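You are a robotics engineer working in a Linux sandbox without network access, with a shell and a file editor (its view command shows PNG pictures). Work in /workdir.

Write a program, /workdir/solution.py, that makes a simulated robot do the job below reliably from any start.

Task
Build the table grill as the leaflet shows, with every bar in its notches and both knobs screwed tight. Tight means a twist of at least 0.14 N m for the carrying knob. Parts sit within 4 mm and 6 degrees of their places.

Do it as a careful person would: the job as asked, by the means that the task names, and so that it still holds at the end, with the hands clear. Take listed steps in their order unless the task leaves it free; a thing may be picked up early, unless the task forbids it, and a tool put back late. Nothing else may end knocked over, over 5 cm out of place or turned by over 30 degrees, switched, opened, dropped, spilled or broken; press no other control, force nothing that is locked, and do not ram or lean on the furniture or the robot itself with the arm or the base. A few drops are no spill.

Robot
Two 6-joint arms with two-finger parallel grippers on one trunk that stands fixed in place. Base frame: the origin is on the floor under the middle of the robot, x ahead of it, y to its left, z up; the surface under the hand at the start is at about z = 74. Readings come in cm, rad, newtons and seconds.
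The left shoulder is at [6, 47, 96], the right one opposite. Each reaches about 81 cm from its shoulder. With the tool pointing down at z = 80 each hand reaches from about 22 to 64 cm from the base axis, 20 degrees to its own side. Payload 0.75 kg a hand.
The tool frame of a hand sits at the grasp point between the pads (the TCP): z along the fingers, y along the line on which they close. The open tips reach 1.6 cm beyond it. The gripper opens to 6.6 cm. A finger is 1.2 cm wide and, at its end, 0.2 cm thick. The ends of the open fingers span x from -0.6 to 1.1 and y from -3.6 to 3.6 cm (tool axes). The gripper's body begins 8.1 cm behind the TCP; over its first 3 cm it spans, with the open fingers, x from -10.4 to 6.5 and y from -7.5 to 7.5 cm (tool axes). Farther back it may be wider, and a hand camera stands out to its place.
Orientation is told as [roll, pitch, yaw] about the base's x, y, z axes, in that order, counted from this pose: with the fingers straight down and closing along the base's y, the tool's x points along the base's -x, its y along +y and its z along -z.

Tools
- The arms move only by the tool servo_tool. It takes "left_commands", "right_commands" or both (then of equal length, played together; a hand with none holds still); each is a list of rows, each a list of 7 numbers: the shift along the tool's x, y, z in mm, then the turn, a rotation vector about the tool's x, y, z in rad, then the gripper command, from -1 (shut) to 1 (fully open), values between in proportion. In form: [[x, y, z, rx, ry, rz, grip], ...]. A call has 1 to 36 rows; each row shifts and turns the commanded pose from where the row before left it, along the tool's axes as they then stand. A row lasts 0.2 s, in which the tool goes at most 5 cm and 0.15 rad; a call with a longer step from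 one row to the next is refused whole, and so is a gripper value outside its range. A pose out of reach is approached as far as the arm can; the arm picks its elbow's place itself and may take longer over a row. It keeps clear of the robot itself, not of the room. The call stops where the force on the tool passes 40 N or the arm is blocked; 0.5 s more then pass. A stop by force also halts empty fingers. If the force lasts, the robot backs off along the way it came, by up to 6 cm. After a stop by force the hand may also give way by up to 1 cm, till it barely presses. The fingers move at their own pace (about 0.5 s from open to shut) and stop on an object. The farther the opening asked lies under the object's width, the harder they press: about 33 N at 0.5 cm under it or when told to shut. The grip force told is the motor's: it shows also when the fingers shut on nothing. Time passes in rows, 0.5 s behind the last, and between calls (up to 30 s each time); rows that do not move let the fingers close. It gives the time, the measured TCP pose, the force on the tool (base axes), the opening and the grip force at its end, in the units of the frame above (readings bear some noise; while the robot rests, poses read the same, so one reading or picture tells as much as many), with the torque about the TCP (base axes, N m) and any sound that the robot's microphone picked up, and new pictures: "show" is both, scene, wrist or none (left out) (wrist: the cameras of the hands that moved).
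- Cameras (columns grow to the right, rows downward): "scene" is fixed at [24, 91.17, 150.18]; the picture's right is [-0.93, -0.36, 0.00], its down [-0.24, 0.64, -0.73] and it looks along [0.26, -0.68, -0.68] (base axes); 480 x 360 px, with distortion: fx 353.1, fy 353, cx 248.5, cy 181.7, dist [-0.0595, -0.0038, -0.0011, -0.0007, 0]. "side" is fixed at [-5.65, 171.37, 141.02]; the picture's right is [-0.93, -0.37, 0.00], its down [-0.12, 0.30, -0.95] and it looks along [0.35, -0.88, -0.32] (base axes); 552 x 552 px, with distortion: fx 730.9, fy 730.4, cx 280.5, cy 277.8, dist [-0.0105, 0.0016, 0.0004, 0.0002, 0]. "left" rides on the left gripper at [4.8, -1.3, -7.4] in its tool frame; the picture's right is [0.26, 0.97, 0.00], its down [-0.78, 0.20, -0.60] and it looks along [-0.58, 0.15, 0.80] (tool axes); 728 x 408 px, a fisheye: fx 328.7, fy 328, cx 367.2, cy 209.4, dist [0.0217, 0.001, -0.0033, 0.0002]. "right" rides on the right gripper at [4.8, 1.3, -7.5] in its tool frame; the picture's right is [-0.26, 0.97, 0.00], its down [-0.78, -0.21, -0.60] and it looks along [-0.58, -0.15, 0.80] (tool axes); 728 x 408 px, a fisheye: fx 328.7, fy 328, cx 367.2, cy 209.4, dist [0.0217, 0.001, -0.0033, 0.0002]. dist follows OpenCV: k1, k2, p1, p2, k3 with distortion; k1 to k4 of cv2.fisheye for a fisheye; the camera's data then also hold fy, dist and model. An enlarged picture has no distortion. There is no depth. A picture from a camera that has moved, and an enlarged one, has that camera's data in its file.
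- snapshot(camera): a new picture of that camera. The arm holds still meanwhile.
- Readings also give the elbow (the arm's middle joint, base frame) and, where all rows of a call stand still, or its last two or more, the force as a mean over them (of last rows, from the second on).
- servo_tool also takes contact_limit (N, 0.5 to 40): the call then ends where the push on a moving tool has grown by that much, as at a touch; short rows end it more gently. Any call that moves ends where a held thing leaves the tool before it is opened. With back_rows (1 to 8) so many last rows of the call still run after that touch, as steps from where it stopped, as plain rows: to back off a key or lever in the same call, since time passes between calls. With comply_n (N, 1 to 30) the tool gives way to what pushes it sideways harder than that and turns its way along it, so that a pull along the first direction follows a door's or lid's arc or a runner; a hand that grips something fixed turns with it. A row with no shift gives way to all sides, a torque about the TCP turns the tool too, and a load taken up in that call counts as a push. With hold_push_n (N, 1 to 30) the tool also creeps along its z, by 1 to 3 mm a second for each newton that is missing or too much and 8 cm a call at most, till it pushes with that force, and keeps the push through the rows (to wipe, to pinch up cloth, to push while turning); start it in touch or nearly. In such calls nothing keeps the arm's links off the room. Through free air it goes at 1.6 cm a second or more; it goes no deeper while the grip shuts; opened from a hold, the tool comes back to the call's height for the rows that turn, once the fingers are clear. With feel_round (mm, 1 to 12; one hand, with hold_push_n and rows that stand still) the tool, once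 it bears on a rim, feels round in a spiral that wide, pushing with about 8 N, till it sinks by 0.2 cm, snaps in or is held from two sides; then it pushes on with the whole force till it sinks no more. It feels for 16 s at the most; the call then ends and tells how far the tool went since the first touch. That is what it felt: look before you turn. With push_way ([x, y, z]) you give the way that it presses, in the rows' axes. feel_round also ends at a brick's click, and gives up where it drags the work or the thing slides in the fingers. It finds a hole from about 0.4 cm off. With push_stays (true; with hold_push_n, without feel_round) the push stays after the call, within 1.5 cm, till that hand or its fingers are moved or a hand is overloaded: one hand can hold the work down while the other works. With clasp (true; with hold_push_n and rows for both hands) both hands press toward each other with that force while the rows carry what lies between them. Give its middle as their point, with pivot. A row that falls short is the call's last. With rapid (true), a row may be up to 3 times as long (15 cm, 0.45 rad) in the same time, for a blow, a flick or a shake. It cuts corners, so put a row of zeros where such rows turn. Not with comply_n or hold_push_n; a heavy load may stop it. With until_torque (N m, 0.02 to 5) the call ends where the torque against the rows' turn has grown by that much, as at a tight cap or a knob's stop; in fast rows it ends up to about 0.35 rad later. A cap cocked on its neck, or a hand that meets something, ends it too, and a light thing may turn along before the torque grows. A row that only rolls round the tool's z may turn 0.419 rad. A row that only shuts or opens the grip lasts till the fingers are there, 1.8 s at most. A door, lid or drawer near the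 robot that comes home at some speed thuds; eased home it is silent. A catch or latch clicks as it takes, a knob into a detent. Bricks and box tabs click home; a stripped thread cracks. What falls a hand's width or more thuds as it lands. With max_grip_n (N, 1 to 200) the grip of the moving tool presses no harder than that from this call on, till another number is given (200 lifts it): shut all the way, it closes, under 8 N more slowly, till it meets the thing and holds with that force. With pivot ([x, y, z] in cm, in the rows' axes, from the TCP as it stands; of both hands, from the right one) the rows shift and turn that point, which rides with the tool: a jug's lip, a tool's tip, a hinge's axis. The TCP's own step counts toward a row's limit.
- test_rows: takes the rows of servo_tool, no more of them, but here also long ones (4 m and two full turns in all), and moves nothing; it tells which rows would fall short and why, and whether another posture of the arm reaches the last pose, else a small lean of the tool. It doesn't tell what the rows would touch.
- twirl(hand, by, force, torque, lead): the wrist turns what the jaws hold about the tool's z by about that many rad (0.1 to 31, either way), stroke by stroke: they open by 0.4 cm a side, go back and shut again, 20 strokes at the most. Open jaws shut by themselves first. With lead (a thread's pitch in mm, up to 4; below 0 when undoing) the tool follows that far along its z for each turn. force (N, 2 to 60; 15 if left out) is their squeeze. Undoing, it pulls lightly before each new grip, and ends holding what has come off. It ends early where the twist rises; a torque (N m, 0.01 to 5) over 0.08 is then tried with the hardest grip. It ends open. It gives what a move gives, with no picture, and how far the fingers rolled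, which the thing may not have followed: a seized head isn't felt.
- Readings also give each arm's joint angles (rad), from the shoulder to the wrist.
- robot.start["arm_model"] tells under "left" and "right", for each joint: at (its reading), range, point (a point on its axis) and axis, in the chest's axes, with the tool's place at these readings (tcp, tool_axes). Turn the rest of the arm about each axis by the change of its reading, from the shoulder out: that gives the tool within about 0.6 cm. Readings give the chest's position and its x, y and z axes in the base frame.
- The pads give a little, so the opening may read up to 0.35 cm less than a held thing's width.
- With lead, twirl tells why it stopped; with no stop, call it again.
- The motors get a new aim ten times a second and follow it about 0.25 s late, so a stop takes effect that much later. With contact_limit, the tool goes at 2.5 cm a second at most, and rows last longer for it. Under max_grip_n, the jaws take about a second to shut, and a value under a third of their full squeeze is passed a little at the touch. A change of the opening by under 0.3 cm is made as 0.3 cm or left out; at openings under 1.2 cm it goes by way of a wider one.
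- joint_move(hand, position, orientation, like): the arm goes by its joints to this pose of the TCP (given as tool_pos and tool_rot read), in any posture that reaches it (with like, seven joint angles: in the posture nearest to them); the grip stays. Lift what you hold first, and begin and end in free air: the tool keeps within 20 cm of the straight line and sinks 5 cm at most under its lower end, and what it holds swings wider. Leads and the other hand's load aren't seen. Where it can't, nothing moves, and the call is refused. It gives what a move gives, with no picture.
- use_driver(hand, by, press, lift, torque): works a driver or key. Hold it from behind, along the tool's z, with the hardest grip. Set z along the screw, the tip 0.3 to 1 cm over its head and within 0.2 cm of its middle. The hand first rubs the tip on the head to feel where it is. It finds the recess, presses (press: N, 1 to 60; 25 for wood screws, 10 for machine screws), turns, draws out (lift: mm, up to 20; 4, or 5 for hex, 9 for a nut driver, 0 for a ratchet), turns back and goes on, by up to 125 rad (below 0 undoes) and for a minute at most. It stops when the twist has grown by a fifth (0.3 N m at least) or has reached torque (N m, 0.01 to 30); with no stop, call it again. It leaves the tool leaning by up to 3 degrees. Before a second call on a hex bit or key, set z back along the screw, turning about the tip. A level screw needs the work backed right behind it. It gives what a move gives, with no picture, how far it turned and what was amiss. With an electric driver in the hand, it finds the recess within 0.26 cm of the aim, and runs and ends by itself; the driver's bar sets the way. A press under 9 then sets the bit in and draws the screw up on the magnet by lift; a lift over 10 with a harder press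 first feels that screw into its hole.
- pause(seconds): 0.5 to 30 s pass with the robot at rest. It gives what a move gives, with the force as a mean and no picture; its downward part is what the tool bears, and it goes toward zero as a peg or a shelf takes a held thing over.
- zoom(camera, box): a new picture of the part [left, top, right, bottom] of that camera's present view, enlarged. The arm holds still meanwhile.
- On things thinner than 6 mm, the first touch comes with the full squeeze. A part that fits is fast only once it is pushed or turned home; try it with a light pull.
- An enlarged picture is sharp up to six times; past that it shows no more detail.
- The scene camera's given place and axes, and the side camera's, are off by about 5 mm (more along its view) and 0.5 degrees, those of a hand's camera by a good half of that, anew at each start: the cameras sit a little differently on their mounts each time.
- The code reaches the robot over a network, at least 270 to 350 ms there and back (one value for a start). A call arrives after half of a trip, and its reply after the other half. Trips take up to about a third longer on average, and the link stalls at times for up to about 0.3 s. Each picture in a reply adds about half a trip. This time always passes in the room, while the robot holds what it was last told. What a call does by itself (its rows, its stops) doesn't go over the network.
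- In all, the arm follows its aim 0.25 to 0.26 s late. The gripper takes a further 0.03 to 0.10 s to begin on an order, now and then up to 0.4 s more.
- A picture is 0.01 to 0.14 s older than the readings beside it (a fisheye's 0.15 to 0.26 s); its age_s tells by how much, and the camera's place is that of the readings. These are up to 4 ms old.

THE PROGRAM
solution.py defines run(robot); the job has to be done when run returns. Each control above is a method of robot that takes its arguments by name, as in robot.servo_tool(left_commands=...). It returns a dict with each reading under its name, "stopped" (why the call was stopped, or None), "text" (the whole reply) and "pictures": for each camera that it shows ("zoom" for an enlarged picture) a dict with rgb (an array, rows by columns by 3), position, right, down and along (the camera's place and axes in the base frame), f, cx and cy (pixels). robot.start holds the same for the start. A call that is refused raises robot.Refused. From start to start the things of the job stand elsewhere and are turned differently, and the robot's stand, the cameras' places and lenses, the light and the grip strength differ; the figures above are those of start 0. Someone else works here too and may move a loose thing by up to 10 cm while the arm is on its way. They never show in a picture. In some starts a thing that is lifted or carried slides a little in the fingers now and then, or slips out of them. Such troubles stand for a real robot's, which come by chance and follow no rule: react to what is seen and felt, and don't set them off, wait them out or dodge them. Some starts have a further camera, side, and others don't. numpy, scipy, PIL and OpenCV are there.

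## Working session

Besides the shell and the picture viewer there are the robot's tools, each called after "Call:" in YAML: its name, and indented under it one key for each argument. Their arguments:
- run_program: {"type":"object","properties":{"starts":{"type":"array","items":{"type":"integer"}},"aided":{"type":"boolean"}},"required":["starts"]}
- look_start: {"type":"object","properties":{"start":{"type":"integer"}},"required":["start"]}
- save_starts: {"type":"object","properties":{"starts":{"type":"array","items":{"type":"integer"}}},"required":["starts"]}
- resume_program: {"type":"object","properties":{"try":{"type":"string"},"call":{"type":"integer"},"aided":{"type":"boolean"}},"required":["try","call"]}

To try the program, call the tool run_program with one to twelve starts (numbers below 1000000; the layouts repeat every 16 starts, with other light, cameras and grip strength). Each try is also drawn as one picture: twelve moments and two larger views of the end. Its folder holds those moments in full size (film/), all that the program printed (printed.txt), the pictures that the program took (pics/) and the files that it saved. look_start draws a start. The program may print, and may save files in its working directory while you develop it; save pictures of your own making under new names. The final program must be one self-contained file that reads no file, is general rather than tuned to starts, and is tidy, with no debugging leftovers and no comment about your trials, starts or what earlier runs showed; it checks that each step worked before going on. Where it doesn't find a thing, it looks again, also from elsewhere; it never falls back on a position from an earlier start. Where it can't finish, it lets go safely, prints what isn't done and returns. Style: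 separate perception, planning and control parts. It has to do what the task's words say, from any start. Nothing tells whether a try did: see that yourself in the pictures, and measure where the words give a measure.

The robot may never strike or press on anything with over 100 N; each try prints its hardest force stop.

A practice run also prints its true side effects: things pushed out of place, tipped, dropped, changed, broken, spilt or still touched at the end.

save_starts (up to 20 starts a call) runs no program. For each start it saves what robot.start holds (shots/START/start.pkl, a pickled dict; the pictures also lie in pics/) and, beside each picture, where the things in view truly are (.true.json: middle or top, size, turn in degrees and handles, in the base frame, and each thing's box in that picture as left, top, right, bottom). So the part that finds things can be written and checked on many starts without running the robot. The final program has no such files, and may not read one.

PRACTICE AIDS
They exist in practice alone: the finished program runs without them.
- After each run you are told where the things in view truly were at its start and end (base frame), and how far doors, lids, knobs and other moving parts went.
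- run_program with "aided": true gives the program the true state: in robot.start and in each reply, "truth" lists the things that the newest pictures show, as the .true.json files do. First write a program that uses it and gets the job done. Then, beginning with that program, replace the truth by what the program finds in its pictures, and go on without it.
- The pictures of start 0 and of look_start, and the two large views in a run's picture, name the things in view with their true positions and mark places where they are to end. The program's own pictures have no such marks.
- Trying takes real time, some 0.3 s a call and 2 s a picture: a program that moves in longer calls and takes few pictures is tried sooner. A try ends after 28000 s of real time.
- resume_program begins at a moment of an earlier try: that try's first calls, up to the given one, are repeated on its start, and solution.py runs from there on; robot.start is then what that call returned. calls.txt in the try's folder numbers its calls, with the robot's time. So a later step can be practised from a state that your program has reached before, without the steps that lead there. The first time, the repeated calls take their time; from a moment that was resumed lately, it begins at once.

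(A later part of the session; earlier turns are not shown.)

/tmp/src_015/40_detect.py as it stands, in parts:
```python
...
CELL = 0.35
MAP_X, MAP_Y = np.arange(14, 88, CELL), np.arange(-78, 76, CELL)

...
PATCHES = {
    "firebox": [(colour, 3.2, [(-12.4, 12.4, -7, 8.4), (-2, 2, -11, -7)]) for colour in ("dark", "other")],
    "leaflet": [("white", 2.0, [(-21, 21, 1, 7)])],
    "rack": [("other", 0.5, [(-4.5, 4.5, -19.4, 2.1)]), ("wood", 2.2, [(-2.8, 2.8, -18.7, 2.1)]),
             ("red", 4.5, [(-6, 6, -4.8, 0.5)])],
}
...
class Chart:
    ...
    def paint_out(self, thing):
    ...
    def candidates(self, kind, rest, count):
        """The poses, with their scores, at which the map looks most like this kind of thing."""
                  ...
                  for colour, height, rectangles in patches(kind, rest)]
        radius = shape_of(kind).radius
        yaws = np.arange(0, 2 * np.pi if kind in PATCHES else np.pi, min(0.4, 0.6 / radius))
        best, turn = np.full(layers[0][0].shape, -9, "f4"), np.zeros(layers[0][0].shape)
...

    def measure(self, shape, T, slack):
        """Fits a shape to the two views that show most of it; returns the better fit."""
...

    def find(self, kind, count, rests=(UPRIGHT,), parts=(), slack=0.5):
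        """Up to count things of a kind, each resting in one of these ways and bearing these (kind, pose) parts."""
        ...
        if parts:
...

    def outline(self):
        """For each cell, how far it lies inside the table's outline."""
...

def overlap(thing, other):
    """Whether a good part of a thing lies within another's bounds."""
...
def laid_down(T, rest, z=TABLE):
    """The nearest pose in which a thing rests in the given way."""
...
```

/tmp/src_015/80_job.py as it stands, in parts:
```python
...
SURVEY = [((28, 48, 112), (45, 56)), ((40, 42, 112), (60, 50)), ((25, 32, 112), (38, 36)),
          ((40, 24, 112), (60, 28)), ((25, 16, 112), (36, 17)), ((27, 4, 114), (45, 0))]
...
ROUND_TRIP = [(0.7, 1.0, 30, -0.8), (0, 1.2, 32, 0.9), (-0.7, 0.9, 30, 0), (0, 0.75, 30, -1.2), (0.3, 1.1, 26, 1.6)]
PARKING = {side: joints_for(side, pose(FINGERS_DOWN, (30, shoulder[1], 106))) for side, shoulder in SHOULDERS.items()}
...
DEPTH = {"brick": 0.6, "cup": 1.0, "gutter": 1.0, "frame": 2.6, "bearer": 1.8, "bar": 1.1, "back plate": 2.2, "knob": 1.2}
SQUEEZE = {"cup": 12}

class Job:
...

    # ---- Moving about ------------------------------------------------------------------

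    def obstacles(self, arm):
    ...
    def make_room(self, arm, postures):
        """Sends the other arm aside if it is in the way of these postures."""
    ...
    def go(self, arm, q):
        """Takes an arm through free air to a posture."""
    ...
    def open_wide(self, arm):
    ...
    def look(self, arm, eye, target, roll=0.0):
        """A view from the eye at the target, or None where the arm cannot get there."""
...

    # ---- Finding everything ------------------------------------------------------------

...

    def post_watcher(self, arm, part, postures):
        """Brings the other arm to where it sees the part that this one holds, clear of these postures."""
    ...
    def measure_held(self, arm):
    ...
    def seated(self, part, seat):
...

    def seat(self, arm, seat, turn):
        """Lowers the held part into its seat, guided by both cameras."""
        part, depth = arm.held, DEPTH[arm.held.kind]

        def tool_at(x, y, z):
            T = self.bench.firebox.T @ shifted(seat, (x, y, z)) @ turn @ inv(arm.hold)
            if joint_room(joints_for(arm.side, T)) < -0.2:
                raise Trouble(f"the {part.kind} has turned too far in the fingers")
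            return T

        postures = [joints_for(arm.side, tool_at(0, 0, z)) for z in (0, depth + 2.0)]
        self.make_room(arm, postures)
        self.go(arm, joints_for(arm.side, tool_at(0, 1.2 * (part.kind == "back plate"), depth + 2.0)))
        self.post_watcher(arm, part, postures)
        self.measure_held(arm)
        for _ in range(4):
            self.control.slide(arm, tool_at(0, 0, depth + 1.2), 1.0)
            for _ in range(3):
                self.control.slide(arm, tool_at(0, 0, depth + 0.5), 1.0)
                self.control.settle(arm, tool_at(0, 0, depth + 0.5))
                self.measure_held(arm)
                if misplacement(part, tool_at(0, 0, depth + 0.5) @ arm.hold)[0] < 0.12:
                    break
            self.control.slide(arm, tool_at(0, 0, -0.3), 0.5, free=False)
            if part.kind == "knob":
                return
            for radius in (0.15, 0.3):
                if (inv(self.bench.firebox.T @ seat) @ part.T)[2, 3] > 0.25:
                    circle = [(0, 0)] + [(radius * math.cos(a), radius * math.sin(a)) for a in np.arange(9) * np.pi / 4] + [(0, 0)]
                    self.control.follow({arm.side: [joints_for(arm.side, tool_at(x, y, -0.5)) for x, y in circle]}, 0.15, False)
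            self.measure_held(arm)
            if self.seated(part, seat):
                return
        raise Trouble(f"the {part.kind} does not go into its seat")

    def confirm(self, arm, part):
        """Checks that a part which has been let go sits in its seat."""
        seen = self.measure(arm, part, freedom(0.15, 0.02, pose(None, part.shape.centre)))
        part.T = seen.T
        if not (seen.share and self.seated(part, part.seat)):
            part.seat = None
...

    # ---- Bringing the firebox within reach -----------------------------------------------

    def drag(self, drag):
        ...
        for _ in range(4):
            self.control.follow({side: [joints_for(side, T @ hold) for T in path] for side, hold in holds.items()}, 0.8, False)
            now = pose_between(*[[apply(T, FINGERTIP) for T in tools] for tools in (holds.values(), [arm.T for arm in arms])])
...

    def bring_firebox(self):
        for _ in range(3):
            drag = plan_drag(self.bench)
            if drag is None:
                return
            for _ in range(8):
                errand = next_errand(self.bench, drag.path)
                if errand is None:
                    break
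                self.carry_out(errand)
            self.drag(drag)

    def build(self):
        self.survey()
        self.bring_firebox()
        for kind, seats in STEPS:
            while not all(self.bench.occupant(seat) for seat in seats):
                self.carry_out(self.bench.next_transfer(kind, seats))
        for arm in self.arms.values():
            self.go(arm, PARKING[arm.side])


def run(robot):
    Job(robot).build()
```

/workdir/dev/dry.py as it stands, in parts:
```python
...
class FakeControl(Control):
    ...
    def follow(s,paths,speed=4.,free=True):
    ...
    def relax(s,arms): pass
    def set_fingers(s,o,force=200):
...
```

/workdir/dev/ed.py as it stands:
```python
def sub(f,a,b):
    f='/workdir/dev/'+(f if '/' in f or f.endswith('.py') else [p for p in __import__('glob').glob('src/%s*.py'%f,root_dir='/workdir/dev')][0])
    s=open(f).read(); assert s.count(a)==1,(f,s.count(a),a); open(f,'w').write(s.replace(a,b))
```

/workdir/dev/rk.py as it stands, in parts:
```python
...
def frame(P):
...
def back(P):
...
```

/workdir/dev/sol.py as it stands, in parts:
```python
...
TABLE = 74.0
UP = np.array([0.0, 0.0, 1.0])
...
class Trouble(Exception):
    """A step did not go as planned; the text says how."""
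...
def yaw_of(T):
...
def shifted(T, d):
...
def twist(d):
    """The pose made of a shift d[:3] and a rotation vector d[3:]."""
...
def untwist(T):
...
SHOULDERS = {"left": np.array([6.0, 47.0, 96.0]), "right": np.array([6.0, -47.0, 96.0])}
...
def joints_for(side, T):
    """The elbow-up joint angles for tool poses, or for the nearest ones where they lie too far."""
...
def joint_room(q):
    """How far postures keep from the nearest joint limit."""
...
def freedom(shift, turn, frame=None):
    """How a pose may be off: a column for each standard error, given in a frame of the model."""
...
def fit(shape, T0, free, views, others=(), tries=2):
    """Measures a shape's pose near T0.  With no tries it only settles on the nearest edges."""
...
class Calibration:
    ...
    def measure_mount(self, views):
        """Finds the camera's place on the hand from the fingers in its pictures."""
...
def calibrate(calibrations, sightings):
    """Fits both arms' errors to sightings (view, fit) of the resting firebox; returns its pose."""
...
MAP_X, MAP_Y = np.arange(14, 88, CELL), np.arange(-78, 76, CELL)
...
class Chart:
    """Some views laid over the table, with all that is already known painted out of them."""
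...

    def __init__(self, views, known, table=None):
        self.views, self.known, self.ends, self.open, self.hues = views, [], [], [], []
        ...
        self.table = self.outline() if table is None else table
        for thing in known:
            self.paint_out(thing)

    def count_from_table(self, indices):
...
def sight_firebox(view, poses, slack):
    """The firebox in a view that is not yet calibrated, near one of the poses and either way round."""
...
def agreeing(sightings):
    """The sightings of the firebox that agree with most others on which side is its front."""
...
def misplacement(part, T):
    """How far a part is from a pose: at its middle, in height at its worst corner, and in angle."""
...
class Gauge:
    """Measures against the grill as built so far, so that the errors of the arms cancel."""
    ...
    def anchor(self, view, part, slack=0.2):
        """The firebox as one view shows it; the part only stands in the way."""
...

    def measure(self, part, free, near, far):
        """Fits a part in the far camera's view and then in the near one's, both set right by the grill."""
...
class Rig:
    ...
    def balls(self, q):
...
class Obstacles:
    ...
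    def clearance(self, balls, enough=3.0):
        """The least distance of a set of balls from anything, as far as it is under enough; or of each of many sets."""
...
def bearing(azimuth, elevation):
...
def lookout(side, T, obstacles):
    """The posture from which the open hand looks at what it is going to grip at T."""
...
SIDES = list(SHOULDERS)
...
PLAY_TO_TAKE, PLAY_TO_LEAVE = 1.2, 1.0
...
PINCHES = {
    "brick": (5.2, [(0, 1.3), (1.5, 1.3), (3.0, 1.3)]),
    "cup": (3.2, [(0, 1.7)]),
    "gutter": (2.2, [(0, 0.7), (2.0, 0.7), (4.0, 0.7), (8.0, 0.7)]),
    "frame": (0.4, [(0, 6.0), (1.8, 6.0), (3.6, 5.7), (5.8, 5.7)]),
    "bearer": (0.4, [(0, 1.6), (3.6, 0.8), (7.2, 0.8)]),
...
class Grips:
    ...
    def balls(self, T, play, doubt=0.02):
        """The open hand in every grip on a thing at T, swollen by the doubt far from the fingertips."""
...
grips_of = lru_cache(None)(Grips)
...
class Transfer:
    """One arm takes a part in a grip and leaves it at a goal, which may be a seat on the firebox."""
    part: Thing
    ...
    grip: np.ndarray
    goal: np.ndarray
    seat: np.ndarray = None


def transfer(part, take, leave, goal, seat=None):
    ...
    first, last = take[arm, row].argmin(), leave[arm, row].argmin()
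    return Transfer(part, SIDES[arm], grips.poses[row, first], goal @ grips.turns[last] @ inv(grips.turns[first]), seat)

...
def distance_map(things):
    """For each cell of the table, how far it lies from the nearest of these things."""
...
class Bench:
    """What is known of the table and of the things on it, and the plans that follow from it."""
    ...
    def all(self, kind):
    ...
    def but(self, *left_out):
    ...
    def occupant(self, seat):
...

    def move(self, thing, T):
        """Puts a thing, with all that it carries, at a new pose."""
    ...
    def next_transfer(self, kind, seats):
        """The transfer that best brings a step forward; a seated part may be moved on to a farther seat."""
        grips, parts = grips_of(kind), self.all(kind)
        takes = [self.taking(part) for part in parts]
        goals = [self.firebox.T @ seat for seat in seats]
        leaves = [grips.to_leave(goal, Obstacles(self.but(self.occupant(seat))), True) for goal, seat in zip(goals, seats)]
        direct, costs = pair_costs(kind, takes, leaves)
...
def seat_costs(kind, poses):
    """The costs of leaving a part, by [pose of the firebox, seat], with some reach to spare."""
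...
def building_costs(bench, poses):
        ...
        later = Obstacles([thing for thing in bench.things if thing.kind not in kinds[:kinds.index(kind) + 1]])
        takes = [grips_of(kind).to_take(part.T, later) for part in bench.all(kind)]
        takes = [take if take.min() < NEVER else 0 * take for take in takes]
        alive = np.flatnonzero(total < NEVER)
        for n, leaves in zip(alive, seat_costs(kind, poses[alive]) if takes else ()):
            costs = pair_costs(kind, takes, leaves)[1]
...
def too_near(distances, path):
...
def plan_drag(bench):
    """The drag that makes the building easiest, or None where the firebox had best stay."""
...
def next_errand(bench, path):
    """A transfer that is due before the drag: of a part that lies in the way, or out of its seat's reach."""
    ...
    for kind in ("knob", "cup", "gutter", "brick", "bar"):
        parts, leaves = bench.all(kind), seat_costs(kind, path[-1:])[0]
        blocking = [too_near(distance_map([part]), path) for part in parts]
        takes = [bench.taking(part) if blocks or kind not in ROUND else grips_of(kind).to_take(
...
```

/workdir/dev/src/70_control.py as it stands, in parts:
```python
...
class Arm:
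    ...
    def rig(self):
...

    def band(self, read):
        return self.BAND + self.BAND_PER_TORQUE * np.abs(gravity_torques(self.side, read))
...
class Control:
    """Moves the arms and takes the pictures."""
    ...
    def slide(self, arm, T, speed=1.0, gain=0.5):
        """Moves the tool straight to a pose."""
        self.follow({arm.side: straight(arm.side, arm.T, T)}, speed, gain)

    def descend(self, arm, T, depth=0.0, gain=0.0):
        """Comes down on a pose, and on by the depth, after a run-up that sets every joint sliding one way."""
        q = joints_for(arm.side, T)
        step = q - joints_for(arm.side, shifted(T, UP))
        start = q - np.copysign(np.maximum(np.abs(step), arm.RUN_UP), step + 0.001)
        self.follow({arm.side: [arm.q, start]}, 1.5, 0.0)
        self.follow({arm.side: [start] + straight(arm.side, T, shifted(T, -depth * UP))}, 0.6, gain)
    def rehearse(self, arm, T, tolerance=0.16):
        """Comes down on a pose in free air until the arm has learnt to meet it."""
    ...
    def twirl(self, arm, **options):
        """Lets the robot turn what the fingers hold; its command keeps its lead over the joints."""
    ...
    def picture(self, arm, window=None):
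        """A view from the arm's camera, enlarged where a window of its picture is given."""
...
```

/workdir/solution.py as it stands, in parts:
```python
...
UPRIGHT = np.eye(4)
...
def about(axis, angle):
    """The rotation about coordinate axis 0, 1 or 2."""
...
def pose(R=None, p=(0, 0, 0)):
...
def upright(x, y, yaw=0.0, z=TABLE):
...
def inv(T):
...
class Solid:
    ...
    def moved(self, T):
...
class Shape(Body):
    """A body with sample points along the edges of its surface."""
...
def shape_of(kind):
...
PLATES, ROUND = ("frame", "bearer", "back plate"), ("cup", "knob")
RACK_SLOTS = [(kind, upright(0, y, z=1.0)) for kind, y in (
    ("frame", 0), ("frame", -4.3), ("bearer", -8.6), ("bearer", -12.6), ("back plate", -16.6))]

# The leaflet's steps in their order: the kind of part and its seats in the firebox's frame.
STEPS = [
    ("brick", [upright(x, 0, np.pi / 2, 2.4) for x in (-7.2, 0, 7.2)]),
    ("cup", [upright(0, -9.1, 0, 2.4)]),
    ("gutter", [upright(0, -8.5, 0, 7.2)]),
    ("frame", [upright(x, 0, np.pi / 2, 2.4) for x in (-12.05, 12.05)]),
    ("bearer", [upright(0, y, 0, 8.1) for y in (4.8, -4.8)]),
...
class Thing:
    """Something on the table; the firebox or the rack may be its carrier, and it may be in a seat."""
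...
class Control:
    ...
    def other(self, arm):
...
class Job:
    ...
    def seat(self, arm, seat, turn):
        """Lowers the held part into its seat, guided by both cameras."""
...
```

View /workdir/v.png

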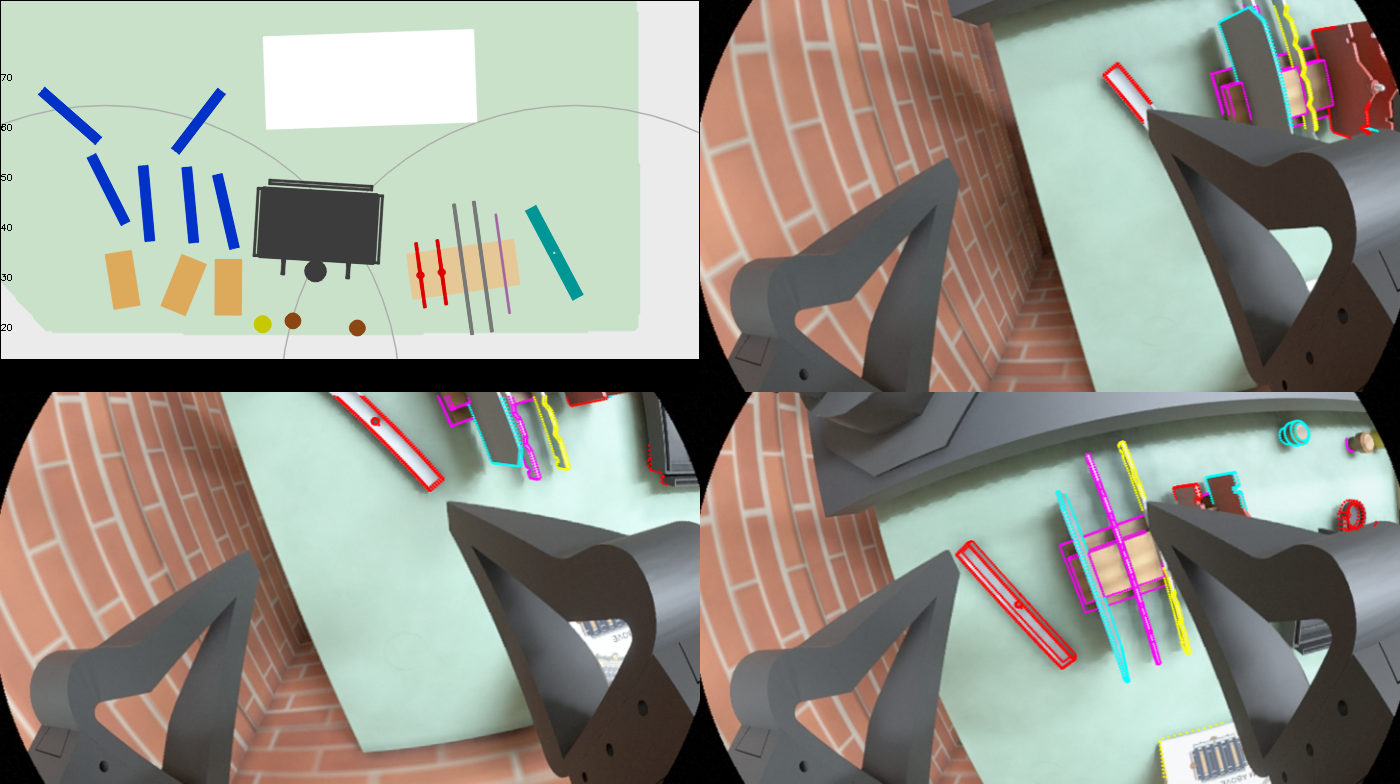

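```bash
cd /workdir/dev; export OMP_NUM_THREADS=1; diff ../runs/014_start23/solution.py ../runs/015_start3/solution.py | head -20; python3 - <<'E'
from ed import sub
# ---- detection with hints and loads
sub('40','np.arange(14, 88, CELL)','np.arange(14, 84, CELL)')
s=open('src/40_detect.py').read()
a=s.index('    def find(self'); b=s.index('    def outline(self')
s=s[:a]+'''    def find(self, kind, count, rests=(UPRIGHT,), load=(), slack=0.5, hints=()):
        """Up to count things of a kind that rest on the table in one of these ways, at the hints or elsewhere.

        The load is what each bears, as things in its own frame.
        """
        shape = shape_of(kind)
        if load:
            shape = Shape(shape.solids + [solid.moved(part.T) for part in load for solid in part.shape.solids], 0.6)
        guesses = [(0.6, T, rests[0]) for T in hints] + [
            (score, T @ upright(0, 0, flip, 0), rest) for rest in rests for score, T in self.candidates(kind, rest, count + 4)
            for flip in (0, np.pi)[:1 + (kind == "firebox")] if score > (0.2 if kind in PATCHES else 0.35)]
        rated, found = [], []
        for score, T, rest in guesses:
            seen = self.measure(shape, T, slack)
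            if seen.share > 0.4:
                rated.append((score + seen.share * (1 + 2 * (kind in PATCHES)), laid_down(seen.T, rest)))
        for rating, T in sorted(rated, key=lambda pair: -pair[0]):
            thing = Thing(kind, T)
            if len(found) < count and rating > 0.85 and not any(overlap(thing, other) for other in self.known):
                self.enter(thing, load)
                found.append(thing)
        return found

    def enter(self, thing, load):
        for new in [thing] + [Thing(part.kind, thing.T @ part.T, thing, part.seat) for part in load]:
            self.paint_out(new)

    def find_carrier(self, kind, before):
        """The firebox, the rack or the leaflet, with all that it bore among the things known before."""
        old = next((thing for thing in before if thing.kind == kind), None)
        if old is None:
            self.find(kind, 1, load=[Thing(*slot) for slot in RACK_SLOTS if kind == "rack"], slack=1.0)
            return
        load = [Thing(part.kind, inv(old.T) @ part.T, None, part.seat) for part in before if part.carrier is old]
        if not self.find(kind, 1, load=load, slack=1.0, hints=[old.T]):
            self.enter(Thing(kind, old.T), load)

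    def find_lodged(self, kind):
        """A part that has dropped into a vacant slot of the rack or onto a vacant seat."""
        places = {"rack": [T for slot_kind, T in RACK_SLOTS if slot_kind == kind], "firebox": dict(STEPS)[kind]}
        shape, best, lodged = shape_of(kind), 0.5, None
        for carrier in self.known:
            for place in places.get(carrier.kind, ()):
                if not any(overlap(Thing(kind, carrier.T @ place), other) for other in self.known if other.kind == kind):
                    seen = self.measure(shape, carrier.T @ place, 0.5)
                    if seen.share > best and seen.count > 30:
                        best, lodged = seen.share, Thing(kind, seen.T, carrier)
        if lodged:
            self.paint_out(lodged)

    def missing(self, kind):
        return len(dict(STEPS)[kind]) - sum(thing.kind == kind for thing in self.known)

    def take_stock(self, before):
        """Finds all things anew; where a part does not stand upright on the table, it may have fallen."""
        for kind in ("firebox", "leaflet", "rack"):
            self.find_carrier(kind, before)
        kinds = sorted(dict(STEPS), key=lambda kind: kind == "gutter")
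        for kind in kinds:
            if self.missing(kind) and kind not in PLATES:
                self.find(kind, self.missing(kind))
        for kind in kinds:
            if self.missing(kind):
                self.find(kind, self.missing(kind), FALLEN[kind])
            if self.missing(kind):
                self.find_lodged(kind)
        return self.known

'''+s[b:]
open('src/40_detect.py','w').write(s)
sub('20','''# The leaflet's steps in their order''','''# How a part may lie when it has fallen.
FALLEN = {kind: [pose(about(0, angle), (0, 0, height)) for angle, height in ways] for kind, ways in {
    "brick": [(np.pi / 2, 2.6)], "cup": [(np.pi / 2, 1.6)], "gutter": [(np.pi / 2, 1.1), (np.pi, 1.7)],
    "frame": [(1.52, 0.2)], "bearer": [(np.pi / 2, 0.2), (-np.pi / 2, 0.2)], "bar": [(1.4, 0.69), (np.pi, 1.9)],
    "back plate": [(np.pi / 2, 0.13), (-np.pi / 2, 0.13)], "knob": [(1.35, 1.07)]}.items()}

# The leaflet's steps in their order''')
sub('40','''        yaws = np.arange(0, 2 * np.pi if kind in PATCHES else np.pi, min(0.4, 0.6 / radius))''','''        yaws = np.arange(0, np.pi if rest is UPRIGHT and kind not in PATCHES else 2 * np.pi, min(0.4, 0.6 / radius))''')
sub('20','"bearer": [(np.pi / 2, 0.2), (-np.pi / 2, 0.2)]','"bearer": [(np.pi / 2, 0.2)]')
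sub('20','"back plate": [(np.pi / 2, 0.13), (-np.pi / 2, 0.13)]','"back plate": [(np.pi / 2, 0.13)]')
E
sed -n '/def patches/,/def stencil/p' src/40_detect.py
```

```text
1975a1976,1978
> import sys, types
> sys.modules['sol'] = types.ModuleType('sol'); sys.modules['sol'].__dict__.update(globals())
> for c in (Arm, Thing, Calibration, Fit): c.__module__ = 'sol'
2061c2064
<         say('FAILED', repr(e), loud=True); say(traceback.format_exc(), loud=not isinstance(e, Trouble))
---
>         say('FAILED', repr(e), loud=True); say(*['%s:%d' % (f.name, f.lineno) for f in traceback.extract_tb(e.__traceback__) if f.name not in ('_', '<lambda>')], loud=True)
def patches(kind, rest):
    if kind in PATCHES:
        return PATCHES[kind]
    corners = apply(rest, shape_of(kind).corners)
    (x0, y0, _), (x1, y1, top) = corners.min(0), corners.max(0)
    trim = 0.3 if kind in ("cup", "knob") else 0.1
    return [(COLOUR_OF[kind], 0.85 * top, [(x0 + trim, x1 - trim, y0 + trim, y1 - trim)])]


def stencil(rectangles, yaw):
```

```bash
cd /workdir/dev; export OMP_NUM_THREADS=1; python3 - <<'E'
from ed import sub
sub('40','''    def take_stock(self, before):
        """Finds all things anew; where a part does not stand upright on the table, it may have fallen."""''','''    def take_stock(self, before, fallen):
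        """Finds all things anew; parts of the fallen kinds, and missing ones, need not stand upright."""''')
sub('40','''                self.find(kind, self.missing(kind))
''','''                self.find(kind, self.missing(kind), [UPRIGHT] + FALLEN[kind] * (kind in fallen))
''')
sub('40','''                rated.append((score + seen.share * (1 + 2 * (kind in PATCHES)), laid_down(seen.T, rest)))''','''                rating = score + seen.share * (1 + 2 * (kind in PATCHES)) - 0.1 * (rest is not UPRIGHT)
                rated.append((rating, laid_down(seen.T, rest)))''')
# ---- planning: rows, seated parts
sub('60','''    side: str
    grip: np.ndarray
    goal: np.ndarray
    seat: np.ndarray = None
''','''    side: str
    row: int
    grip: np.ndarray
    origin: np.ndarray
    goal: np.ndarray
    seat: np.ndarray = None
    setbacks: int = 0
''')
sub('60','''    return Transfer(part, SIDES[arm], grips.poses[row, first], goal @ grips.turns[last] @ inv(grips.turns[first]), seat)''','''    goal = goal @ grips.turns[last] @ inv(grips.turns[first])
    return Transfer(part, SIDES[arm], row, grips.poses[row, first], part.T, goal, seat)''')
sub('60','''        grips, parts = grips_of(kind), self.all(kind)
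''','''        grips, parts = grips_of(kind), self.all(kind)
        if all(part.seat is not None for part in parts):
            raise Trouble(f"a {kind} is missing")
''')
sub('60','''    def move(self, thing, T):''','''    def loose(self, kind):
        return [thing for thing in self.all(kind) if thing.seat is None]

    def vacant(self, kind):
        """The numbers of the seats that still wait for this kind of part."""
        return [n for n, seat in enumerate(dict(STEPS)[kind]) if not self.occupant(seat)]

    def move(self, thing, T):''')
sub('60','''        if all(part.seat is not None for part in parts):''','''        if not self.loose(kind):''')
sub('62','''for part in bench.all(kind)]
        takes = [take if''','''for part in bench.loose(kind)]
        takes = [take if''')
sub('62','''seat_costs(kind, poses[alive]) if takes else ()''','''seat_costs(kind, poses[alive])[:, bench.vacant(kind)] if takes else ()''')
sub('62','''        parts, leaves = bench.all(kind), seat_costs(kind, path[-1:])[0]
''','''        parts, leaves = bench.loose(kind), seat_costs(kind, path[-1:])[0, bench.vacant(kind)]
        if not parts:
            continue
''')
sub('62','''        blocking = [too_near(distance_map([part]), path) for part in parts]''','''        blocking = [part.carrier is None and too_near(distance_map([part]), path) for part in parts]''')
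sub('70','''    def band(self, read):''','''    def grips(self, kind):
        """Whether the shut fingers stand as far apart as such a part is wide."""
        width = PINCHES[kind][0]
        return max(width - 0.45, width / 2) < self.gap < width + 0.3

    def band(self, read):''')
sub('45','''    def measure(self, part, free, near, far):''','''    def displaced(self, views):
        """The seated parts that these views show out of their seats, or not at all."""
        firebox, found = self.bench.firebox, []
        for view in views:
            view.T = firebox.T @ inv(self.anchor(view, None, 0.4).T) @ view.T
        for part in [thing for thing in self.bench.things if thing.seat is not None]:
            seen = fit(part.shape, part.T, freedom(0.2, 0.03, pose(None, part.shape.centre)), views, self.bench.but(part))
            middle, height, angle = misplacement(Thing(part.kind, seen.T), firebox.T @ part.seat)
            if seen.count > 100 and (seen.share < 0.3 or middle > 0.36 or height > 0.4 or angle > 0.095):
                found.append(part)
        return found

    def measure(self, part, free, near, far):''')
E
python3 - <<'E'
s=open('/workdir/dev/src/80_job.py').read()
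head=s[:s.index('SQUEEZE =')]
body='''PATIENCE = 14
TIGHT = 0.22


class Job:
    def __init__(self, robot):
        self.control = Control(robot)
        self.arms = self.control.arms
        self.bench = Bench([], None)
        self.gauge = Gauge(self.bench)
        self.plan, self.site, self.fallen = None, None, set()

'''
a=s.index('    # ---- Moving about'); b=s.index('    # ---- Finding everything')
body+=s[a:b]+'''    def overview(self, arm, shift=(0, 0, 0)):
        """Views of the arm's half of the table."""
        other, mirror = self.control.other(arm), (1, np.sign(SHOULDERS[arm.side][1]), 1)
        self.go(other, PARKING[other.side])
        views = [self.look(arm, np.add(eye, shift) * mirror, np.multiply((x, y, TABLE), mirror)) for eye, (x, y) in SURVEY]
        return [view for view in views if view]

    def look_round(self, arm, target, stations):
        """Yields views of a point from several sides."""
        (x, y, _), sign = SHOULDERS[arm.side] - target, np.sign(SHOULDERS[arm.side][1])
        for azimuth, elevation, distance, roll in stations:
            view = self.look(arm, target + distance * bearing(math.atan2(y, x) + sign * azimuth, elevation), target, sign * roll)
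            if view:
                yield view

    # ---- Finding everything ------------------------------------------------------------

    def survey(self):
        """Looks over the table, calibrates both arms on the firebox, and charts the things."""
        views, sightings = [], []
        calibrations = {side: arm.calibration for side, arm in self.arms.items()}
        for arm in self.arms.values():
            new = self.overview(arm)
            arm.calibration.measure_mount(new[:4])
            chart = Chart([arm.calibration.place(view) for view in new][-3:], np.full((len(MAP_X), len(MAP_Y)), 9.0))
            guesses = chart.candidates("firebox", UPRIGHT, 3)
            seen = sight_firebox(new[-1], [T for score, T in guesses if score > 0.8 * guesses[0][0]], 1.2)
            sightings.append((new[-1], seen))
            T = calibrate(calibrations, agreeing(sightings))
            for view in self.look_round(arm, T[:3, 3] + 3 * UP, ROUND_TRIP):
                new.append(view)
                sightings.append((view, sight_firebox(view, [T], 0.8)))
                T = calibrate(calibrations, agreeing(sightings))
            views += new
        self.bench.things = [Thing("firebox", T)]
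        self.take_stock([calibrations[view.side].place(view) for view in views])

    def take_stock(self, views):
        """Charts all things; while a part is missing, looks again from other places."""
        for shift in ((5, 4, -3), (-2, -5, -6), None):
            chart = Chart(views)
            self.bench.things, self.bench.table = chart.take_stock(self.bench.things, self.fallen), chart.table
            if shift is None or not any(chart.missing(kind) for kind, _ in STEPS):
                return
            views = views + [view for arm in self.arms.values() for view in self.overview(arm, shift)]

    def locate(self, arm, thing):
        """Measures a thing in the arm's present view."""
        lean, tip = (0.05, 0.03) if thing.carrier is self.bench.firebox else (0.03 if thing.carrier else 0.006, 0.006)
        level = pose(thing.T[:3, :3].T @ about(2, yaw_of(thing.T)), thing.shape.centre)
        free = freedom([0.4, 0.4, 0.25], [lean, tip, 0.3 / max(thing.shape.radius, 5.0)], level)
        seen = fit(thing.shape, thing.T, free, [self.control.picture(arm)], self.bench.but(thing), 3)
        if seen.share < 0.35:
            raise Trouble(f"the {thing.kind} is not where it was")
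        self.bench.move(thing, seen.T)

    # ---- Taking and leaving ------------------------------------------------------------

    def reach_for(self, arm, thing, grip, width):
        """Measures a thing from close by and sets the open fingers round it."""
        T = thing.T @ grip
        self.make_room(arm, [joints_for(arm.side, shifted(T, up * UP)) for up in (0, 10)])
        self.go(arm, lookout(arm.side, T, self.obstacles(arm)))
        self.open_wide(arm)
        self.locate(arm, thing)
        T = thing.T @ grip
        self.control.set_fingers({arm.side: width + PLAY_TO_TAKE})
        self.go(arm, joints_for(arm.side, shifted(T, 4 * UP)))
        self.control.rehearse(arm, shifted(T, 2.5 * UP), 0.25)
        self.control.descend(arm, shifted(T, 2.5 * UP), 2.5)
        if np.linalg.norm((arm.T - T)[:3, 3]) > 0.55:
            raise Trouble(f"the fingers do not get round the {thing.kind}")

    def take(self, arm, part, grip):
        self.reach_for(arm, part, grip, PINCHES[part.kind][0])
        hold = inv(arm.T) @ part.T
        self.control.set_fingers({arm.side: 0.0})
        if not arm.grips(part.kind):
            raise Trouble(f"the fingers missed the {part.kind}")
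        rise = 2.5 + (DEPTH[part.kind] if part.carrier is self.bench.firebox else 1.4 if part.carrier else 0.0)
        arm.held, arm.hold = part, twist(untwist(hold @ grip) * [1, 0, 1, 0, 1, 0]) @ inv(grip)
        part.carrier = part.seat = None
        self.control.slide(arm, shifted(arm.T, rise * UP))

    def let_go(self, arm, part):
        T, arm.held = arm.T, None
        self.control.set_fingers({arm.side: PINCHES[part.kind][0] + PLAY_TO_LEAVE})
        self.control.slide(arm, shifted(T, 4 * UP))

    def put_down(self, arm, goal):
        part, T = arm.held, goal @ inv(arm.hold)
        self.make_room(arm, [joints_for(arm.side, shifted(T, up * UP)) for up in (0, 8)])
        self.go(arm, joints_for(arm.side, shifted(T, 4 * UP)))
        self.control.rehearse(arm, shifted(T, 2.2 * UP), 0.2)
        self.control.descend(arm, shifted(T, 2.2 * UP), 2.6)
        self.let_go(arm, part)
        part.T = laid_down(part.T, UPRIGHT)

    # ---- Seating -----------------------------------------------------------------------

'''
a=s.index('    def post_watcher'); b=s.index('    def seat(self')
body+=s[a:b]+'''    def seat(self, arm, seat, turn):
        """Lowers the held part into its seat, guided by both cameras."""
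        part, depth = arm.held, DEPTH[arm.held.kind]

        def tool_at(x, y, z):
            T = self.bench.firebox.T @ shifted(seat, (x, y, z)) @ turn @ inv(arm.hold)
            if joint_room(joints_for(arm.side, T)) < -0.2:
                raise Trouble(f"the {part.kind} has turned too far in the fingers")
            return T

        postures = [joints_for(arm.side, tool_at(0, 0, z)) for z in (0, depth + 2.0)]
        self.make_room(arm, postures)
        self.go(arm, joints_for(arm.side, tool_at(0, 1.2 * (part.kind == "back plate"), depth + 2.0)))
        self.post_watcher(arm, part, postures)
        self.measure_held(arm)
        for _ in range(5):
            self.control.slide(arm, tool_at(0, 0, depth + 1.6))
            self.control.rehearse(arm, tool_at(0, 0, depth + 0.6))
            self.measure_held(arm)
            self.control.descend(arm, tool_at(0, 0, depth + 0.6), depth + 0.8)
            self.measure_held(arm)
            if part.kind == "knob":
                return
            if not self.seated(part, seat):
                spiral = [(r * math.cos(a), r * math.sin(a)) for r, a in zip(np.linspace(0, 0.3, 20), np.arange(20) * 0.8)]
                postures = [joints_for(arm.side, tool_at(x, y, -0.4)) for x, y in spiral + [(0, 0)]]
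                self.control.follow({arm.side: postures}, 0.15, 0.0)
                self.measure_held(arm)
            if self.seated(part, seat):
                return
        raise Trouble(f"the {part.kind} does not go into its seat")

    def screw(self, arm):
        for _ in range(5):
            reply = self.control.twirl(arm, by=25.0, force=15, torque=TIGHT, lead=1.0)
            if "no stop" not in reply["text"]:
                return

    def confirm(self, arm, part):
        """Checks that a part which has been let go sits in its seat."""
        seen = self.measure(arm, part, freedom(0.15, 0.02, pose(None, part.shape.centre)))
        part.T = seen.T
        if not (seen.share and self.seated(part, part.seat)):
            part.seat = None
            raise Trouble(f"the {part.kind} did not stay in its seat")

    def deliver(self, plan):
        """Brings the held part to its goal."""
        arm, part = self.arms[plan.side], plan.part
        if plan.seat is None:
            self.put_down(arm, plan.goal)
        else:
            self.seat(arm, plan.seat, plan.turn)
            if part.kind == "knob":
                self.screw(arm)
            self.let_go(arm, part)
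            part.carrier, part.seat = self.bench.firebox, plan.seat
            self.confirm(arm, part)
        self.plan = None

    def carry_out(self, plan):
        self.plan = plan
        self.take(self.arms[plan.side], plan.part, plan.grip)
        self.deliver(plan)

'''
a=s.index('    # ---- Bringing the firebox'); b=s.index('    def bring_firebox')
body+=s[a:b].replace('0.8, False)','0.8, 0.0)')+'''    def bring_firebox(self):
        """Drags the firebox to where the arms reach its seats, unless it stands there already."""
        for _ in range(3):
            if self.site is not None and np.abs(self.bench.firebox.T - self.site)[:2, 3].max() < 1.5:
                return
            drag = plan_drag(self.bench)
            if drag is None:
                break
            for _ in range(8):
                errand = next_errand(self.bench, drag.path)
                if errand is None:
                    break
                self.carry_out(errand)
            self.drag(drag)
        self.site = self.bench.firebox.T

    # ---- The leaflet's steps, and what to do after trouble -----------------------------------

    def assemble(self):
        for kind, seats in STEPS:
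            for _ in range(4 * len(seats) + 2):
                if self.bench.vacant(kind):
                    self.carry_out(self.bench.next_transfer(kind, seats))
            if self.bench.vacant(kind):
                raise Trouble(f"a {kind} does not get to its place")

    def inspect(self):
        """Looks the grill over from both sides; returns the parts that are out of their seats."""
        views = []
        for arm in self.arms.values():
            other = self.control.other(arm)
            self.go(other, PARKING[other.side])
            views += self.look_round(arm, self.bench.firebox.T[:3, 3] + 8 * UP, ROUND_TRIP[:3])
        return self.gauge.displaced(views)

    def withdraw(self):
        """Opens the hands that hold nothing, and lifts both hands clear of what is near."""
        self.control.relax(self.arms.values())
        for arm in self.arms.values():
            if arm.held and not arm.grips(arm.held.kind):
                self.bench.things.remove(arm.held)
                arm.held = None
            if arm.held is None and arm.opening < arm.gap - 0.1:
                self.control.set_fingers({arm.side: max(arm.gap + PLAY_TO_TAKE, 2.0)})
            if self.obstacles(arm).clearance(arm.rig.balls(arm.q)) < 2.5:
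                self.control.slide(arm, shifted(arm.T, 5 * UP))

    def recover(self):
        """Finds out how things stand.  A part that is still held gets one more try before it is put back."""
        self.withdraw()
        plan, views = self.plan, []
        if plan:
            arm, spot = self.arms[plan.side], plan.part.middle
            plan.setbacks += 1
            grips_of(plan.part.kind).cost[plan.row] += 0.4
            if arm.held and plan.setbacks == 1:
                free = self.control.other(arm)
                views = self.overview(free)[-3:] + list(self.look_round(free, self.bench.firebox.middle, ROUND_TRIP[:3]))
                chart = Chart(views, self.bench.table)
                chart.find_carrier("firebox", self.bench.things)
                self.bench.move(self.bench.firebox, chart.known[0].T)
                return
            if arm.held:
                self.put_down(arm, plan.origin)
            self.plan, self.bench.things = None, self.bench.but(plan.part)
            self.fallen.add(plan.part.kind)
            self.go(self.control.other(arm), PARKING[self.control.other(arm).side])
            views += self.look_round(arm, spot, ROUND_TRIP[:3])
        self.take_stock(views + [view for arm in self.arms.values() for view in self.overview(arm)])

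    def build(self):
        """Returns the parts that the last look found out of their seats."""
        troubled = False
        for _ in range(PATIENCE):
            try:
                if self.bench.table is None:
                    self.survey()
                elif troubled:
                    self.recover()
                if self.plan:
                    self.deliver(self.plan)
                self.bring_firebox()
                self.assemble()
                return self.inspect()
            except Trouble as trouble:
                print(f"Trouble: {trouble}.")
                troubled = True
        return []

    def finish(self):
        """Lets go and takes the hands clear."""
        self.withdraw()
        for arm in self.arms.values():
            if arm.held:
                self.put_down(arm, self.plan.origin)
            self.go(arm, PARKING[arm.side])


def run(robot):
    job = Job(robot)
    displaced = job.build()
    job.finish()
    undone = [f"{len(job.bench.vacant(kind))} x {kind} not in place" for kind, _ in STEPS if job.bench.vacant(kind)]
    undone += [f"a {part.kind} out of its seat" for part in displaced]
    print("Not done: " + ", ".join(undone) + "." if undone else "The grill is built.")
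'''
open('/workdir/dev/src/80_job.py','w').write(head+body)
import sys; sys.path.insert(0,'/workdir/dev')
from ed import sub
sub('40','''    def __init__(self, views, known, table=None):''','''    def __init__(self, views, table=None):''')
sub('40','''        for thing in known:
            self.paint_out(thing)
''','')
sub('60','''    goal: np.ndarray
    seat: np.ndarray = None
''','''    goal: np.ndarray
    turn: np.ndarray
    seat: np.ndarray = None
''')
sub('60','''    goal = goal @ grips.turns[last] @ inv(grips.turns[first])
    return Transfer(part, SIDES[arm], row, grips.poses[row, first], part.T, goal, seat)''','''    turn = grips.turns[last] @ inv(grips.turns[first])
    return Transfer(part, SIDES[arm], row, grips.poses[row, first], part.T, goal, turn, seat)''')
sub('60','''"""One arm takes a part in a grip and leaves it at a goal, which may be a seat on the firebox."""''','''"""One arm takes a part in a grip and leaves it, turned by a symmetry, at a goal, which may be a seat."""''')
sub('80','''            self.put_down(arm, plan.goal)
''','''            self.put_down(arm, plan.goal @ plan.turn)
''')
E
cat dry.py
```

```text
from lib import *
import traceback
class FakeControl(Control):
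    def __init__(s,start,job): s.arms={k:Arm(k,start) for k in SHOULDERS}; s.job=job; s.worst=9; s.length=0
    def follow(s,paths,speed=4.,free=True):
        for side,p in paths.items():
            a=s.arms[side]; s.length+=sum(sweep(x,y) for x,y in zip(p,p[1:]))
            r=min(joint_room(q) for q in p)
            if r<-0.02: print('   joint room %.2f'%r,side,traceback.extract_stack()[-3].name)
            a.read=a.command=p[-1]
            if a.held: a.held.T=a.T@a.hold
    def relax(s,arms): pass
    def set_fingers(s,o,force=200):
        for side,g in o.items(): s.arms[side].opening=g; s.arms[side].gap=g if g else s.job.w
class Dry(Job):
    def __init__(s,run):
        D=pickle.load(open(f'/workdir/runs/{run}/survey.pkl','rb')); s.control=FakeControl(D['start'],s); s.arms=s.control.arms; s.found=found(run); s.bench=Bench([],None); s.log=[]
    def survey(s):
        for a in s.arms.values(): a.read=PARKING[a.side]
        s.bench.things,s.bench.table=s.found
    def reach_for(s,arm,thing,grip,width): s.w=width; super().reach_for(arm,thing,grip,width)
    def locate(s,arm,thing): pass
    def measure_held(s,arm): arm.held.T=arm.T@arm.hold
    def seated(s,p,seat): return True
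    def screw(s,arm): pass
    def confirm(s,arm,part): part.T=shifted(part.T,.3*UP)
    def drag(s,d): s.log.append('DRAG(%.0f,%.0f,%.0f)'%(*d.path[-1][:2,3],np.degrees(yaw_of(d.path[-1])))); super().drag(d)
    def carry_out(s,p):
        s.log.append('%s%s%s%.0f/%.0f'%(p.part.kind[:3],'' if p.seat is not None else '*',p.side[0].upper(),np.degrees(math.acos(min(1,-p.grip[2,2]))),abs(apply(p.grip,FINGERTIP)[0]))); super().carry_out(p)
if __name__=='__main__':
  for run in sys.argv[1:] or RUNS:
    t0=time.time(); j=Dry(run)
    try: j.build(); r='ok'
    except Trouble as e: r='TROUBLE '+str(e)+' '+str([f.name for f in traceback.extract_tb(e.__traceback__)][2:])
    print(run[4:],r,'%.0fs'%(time.time()-t0),'way %.0f'%j.control.length,*j.log,flush=True)
```

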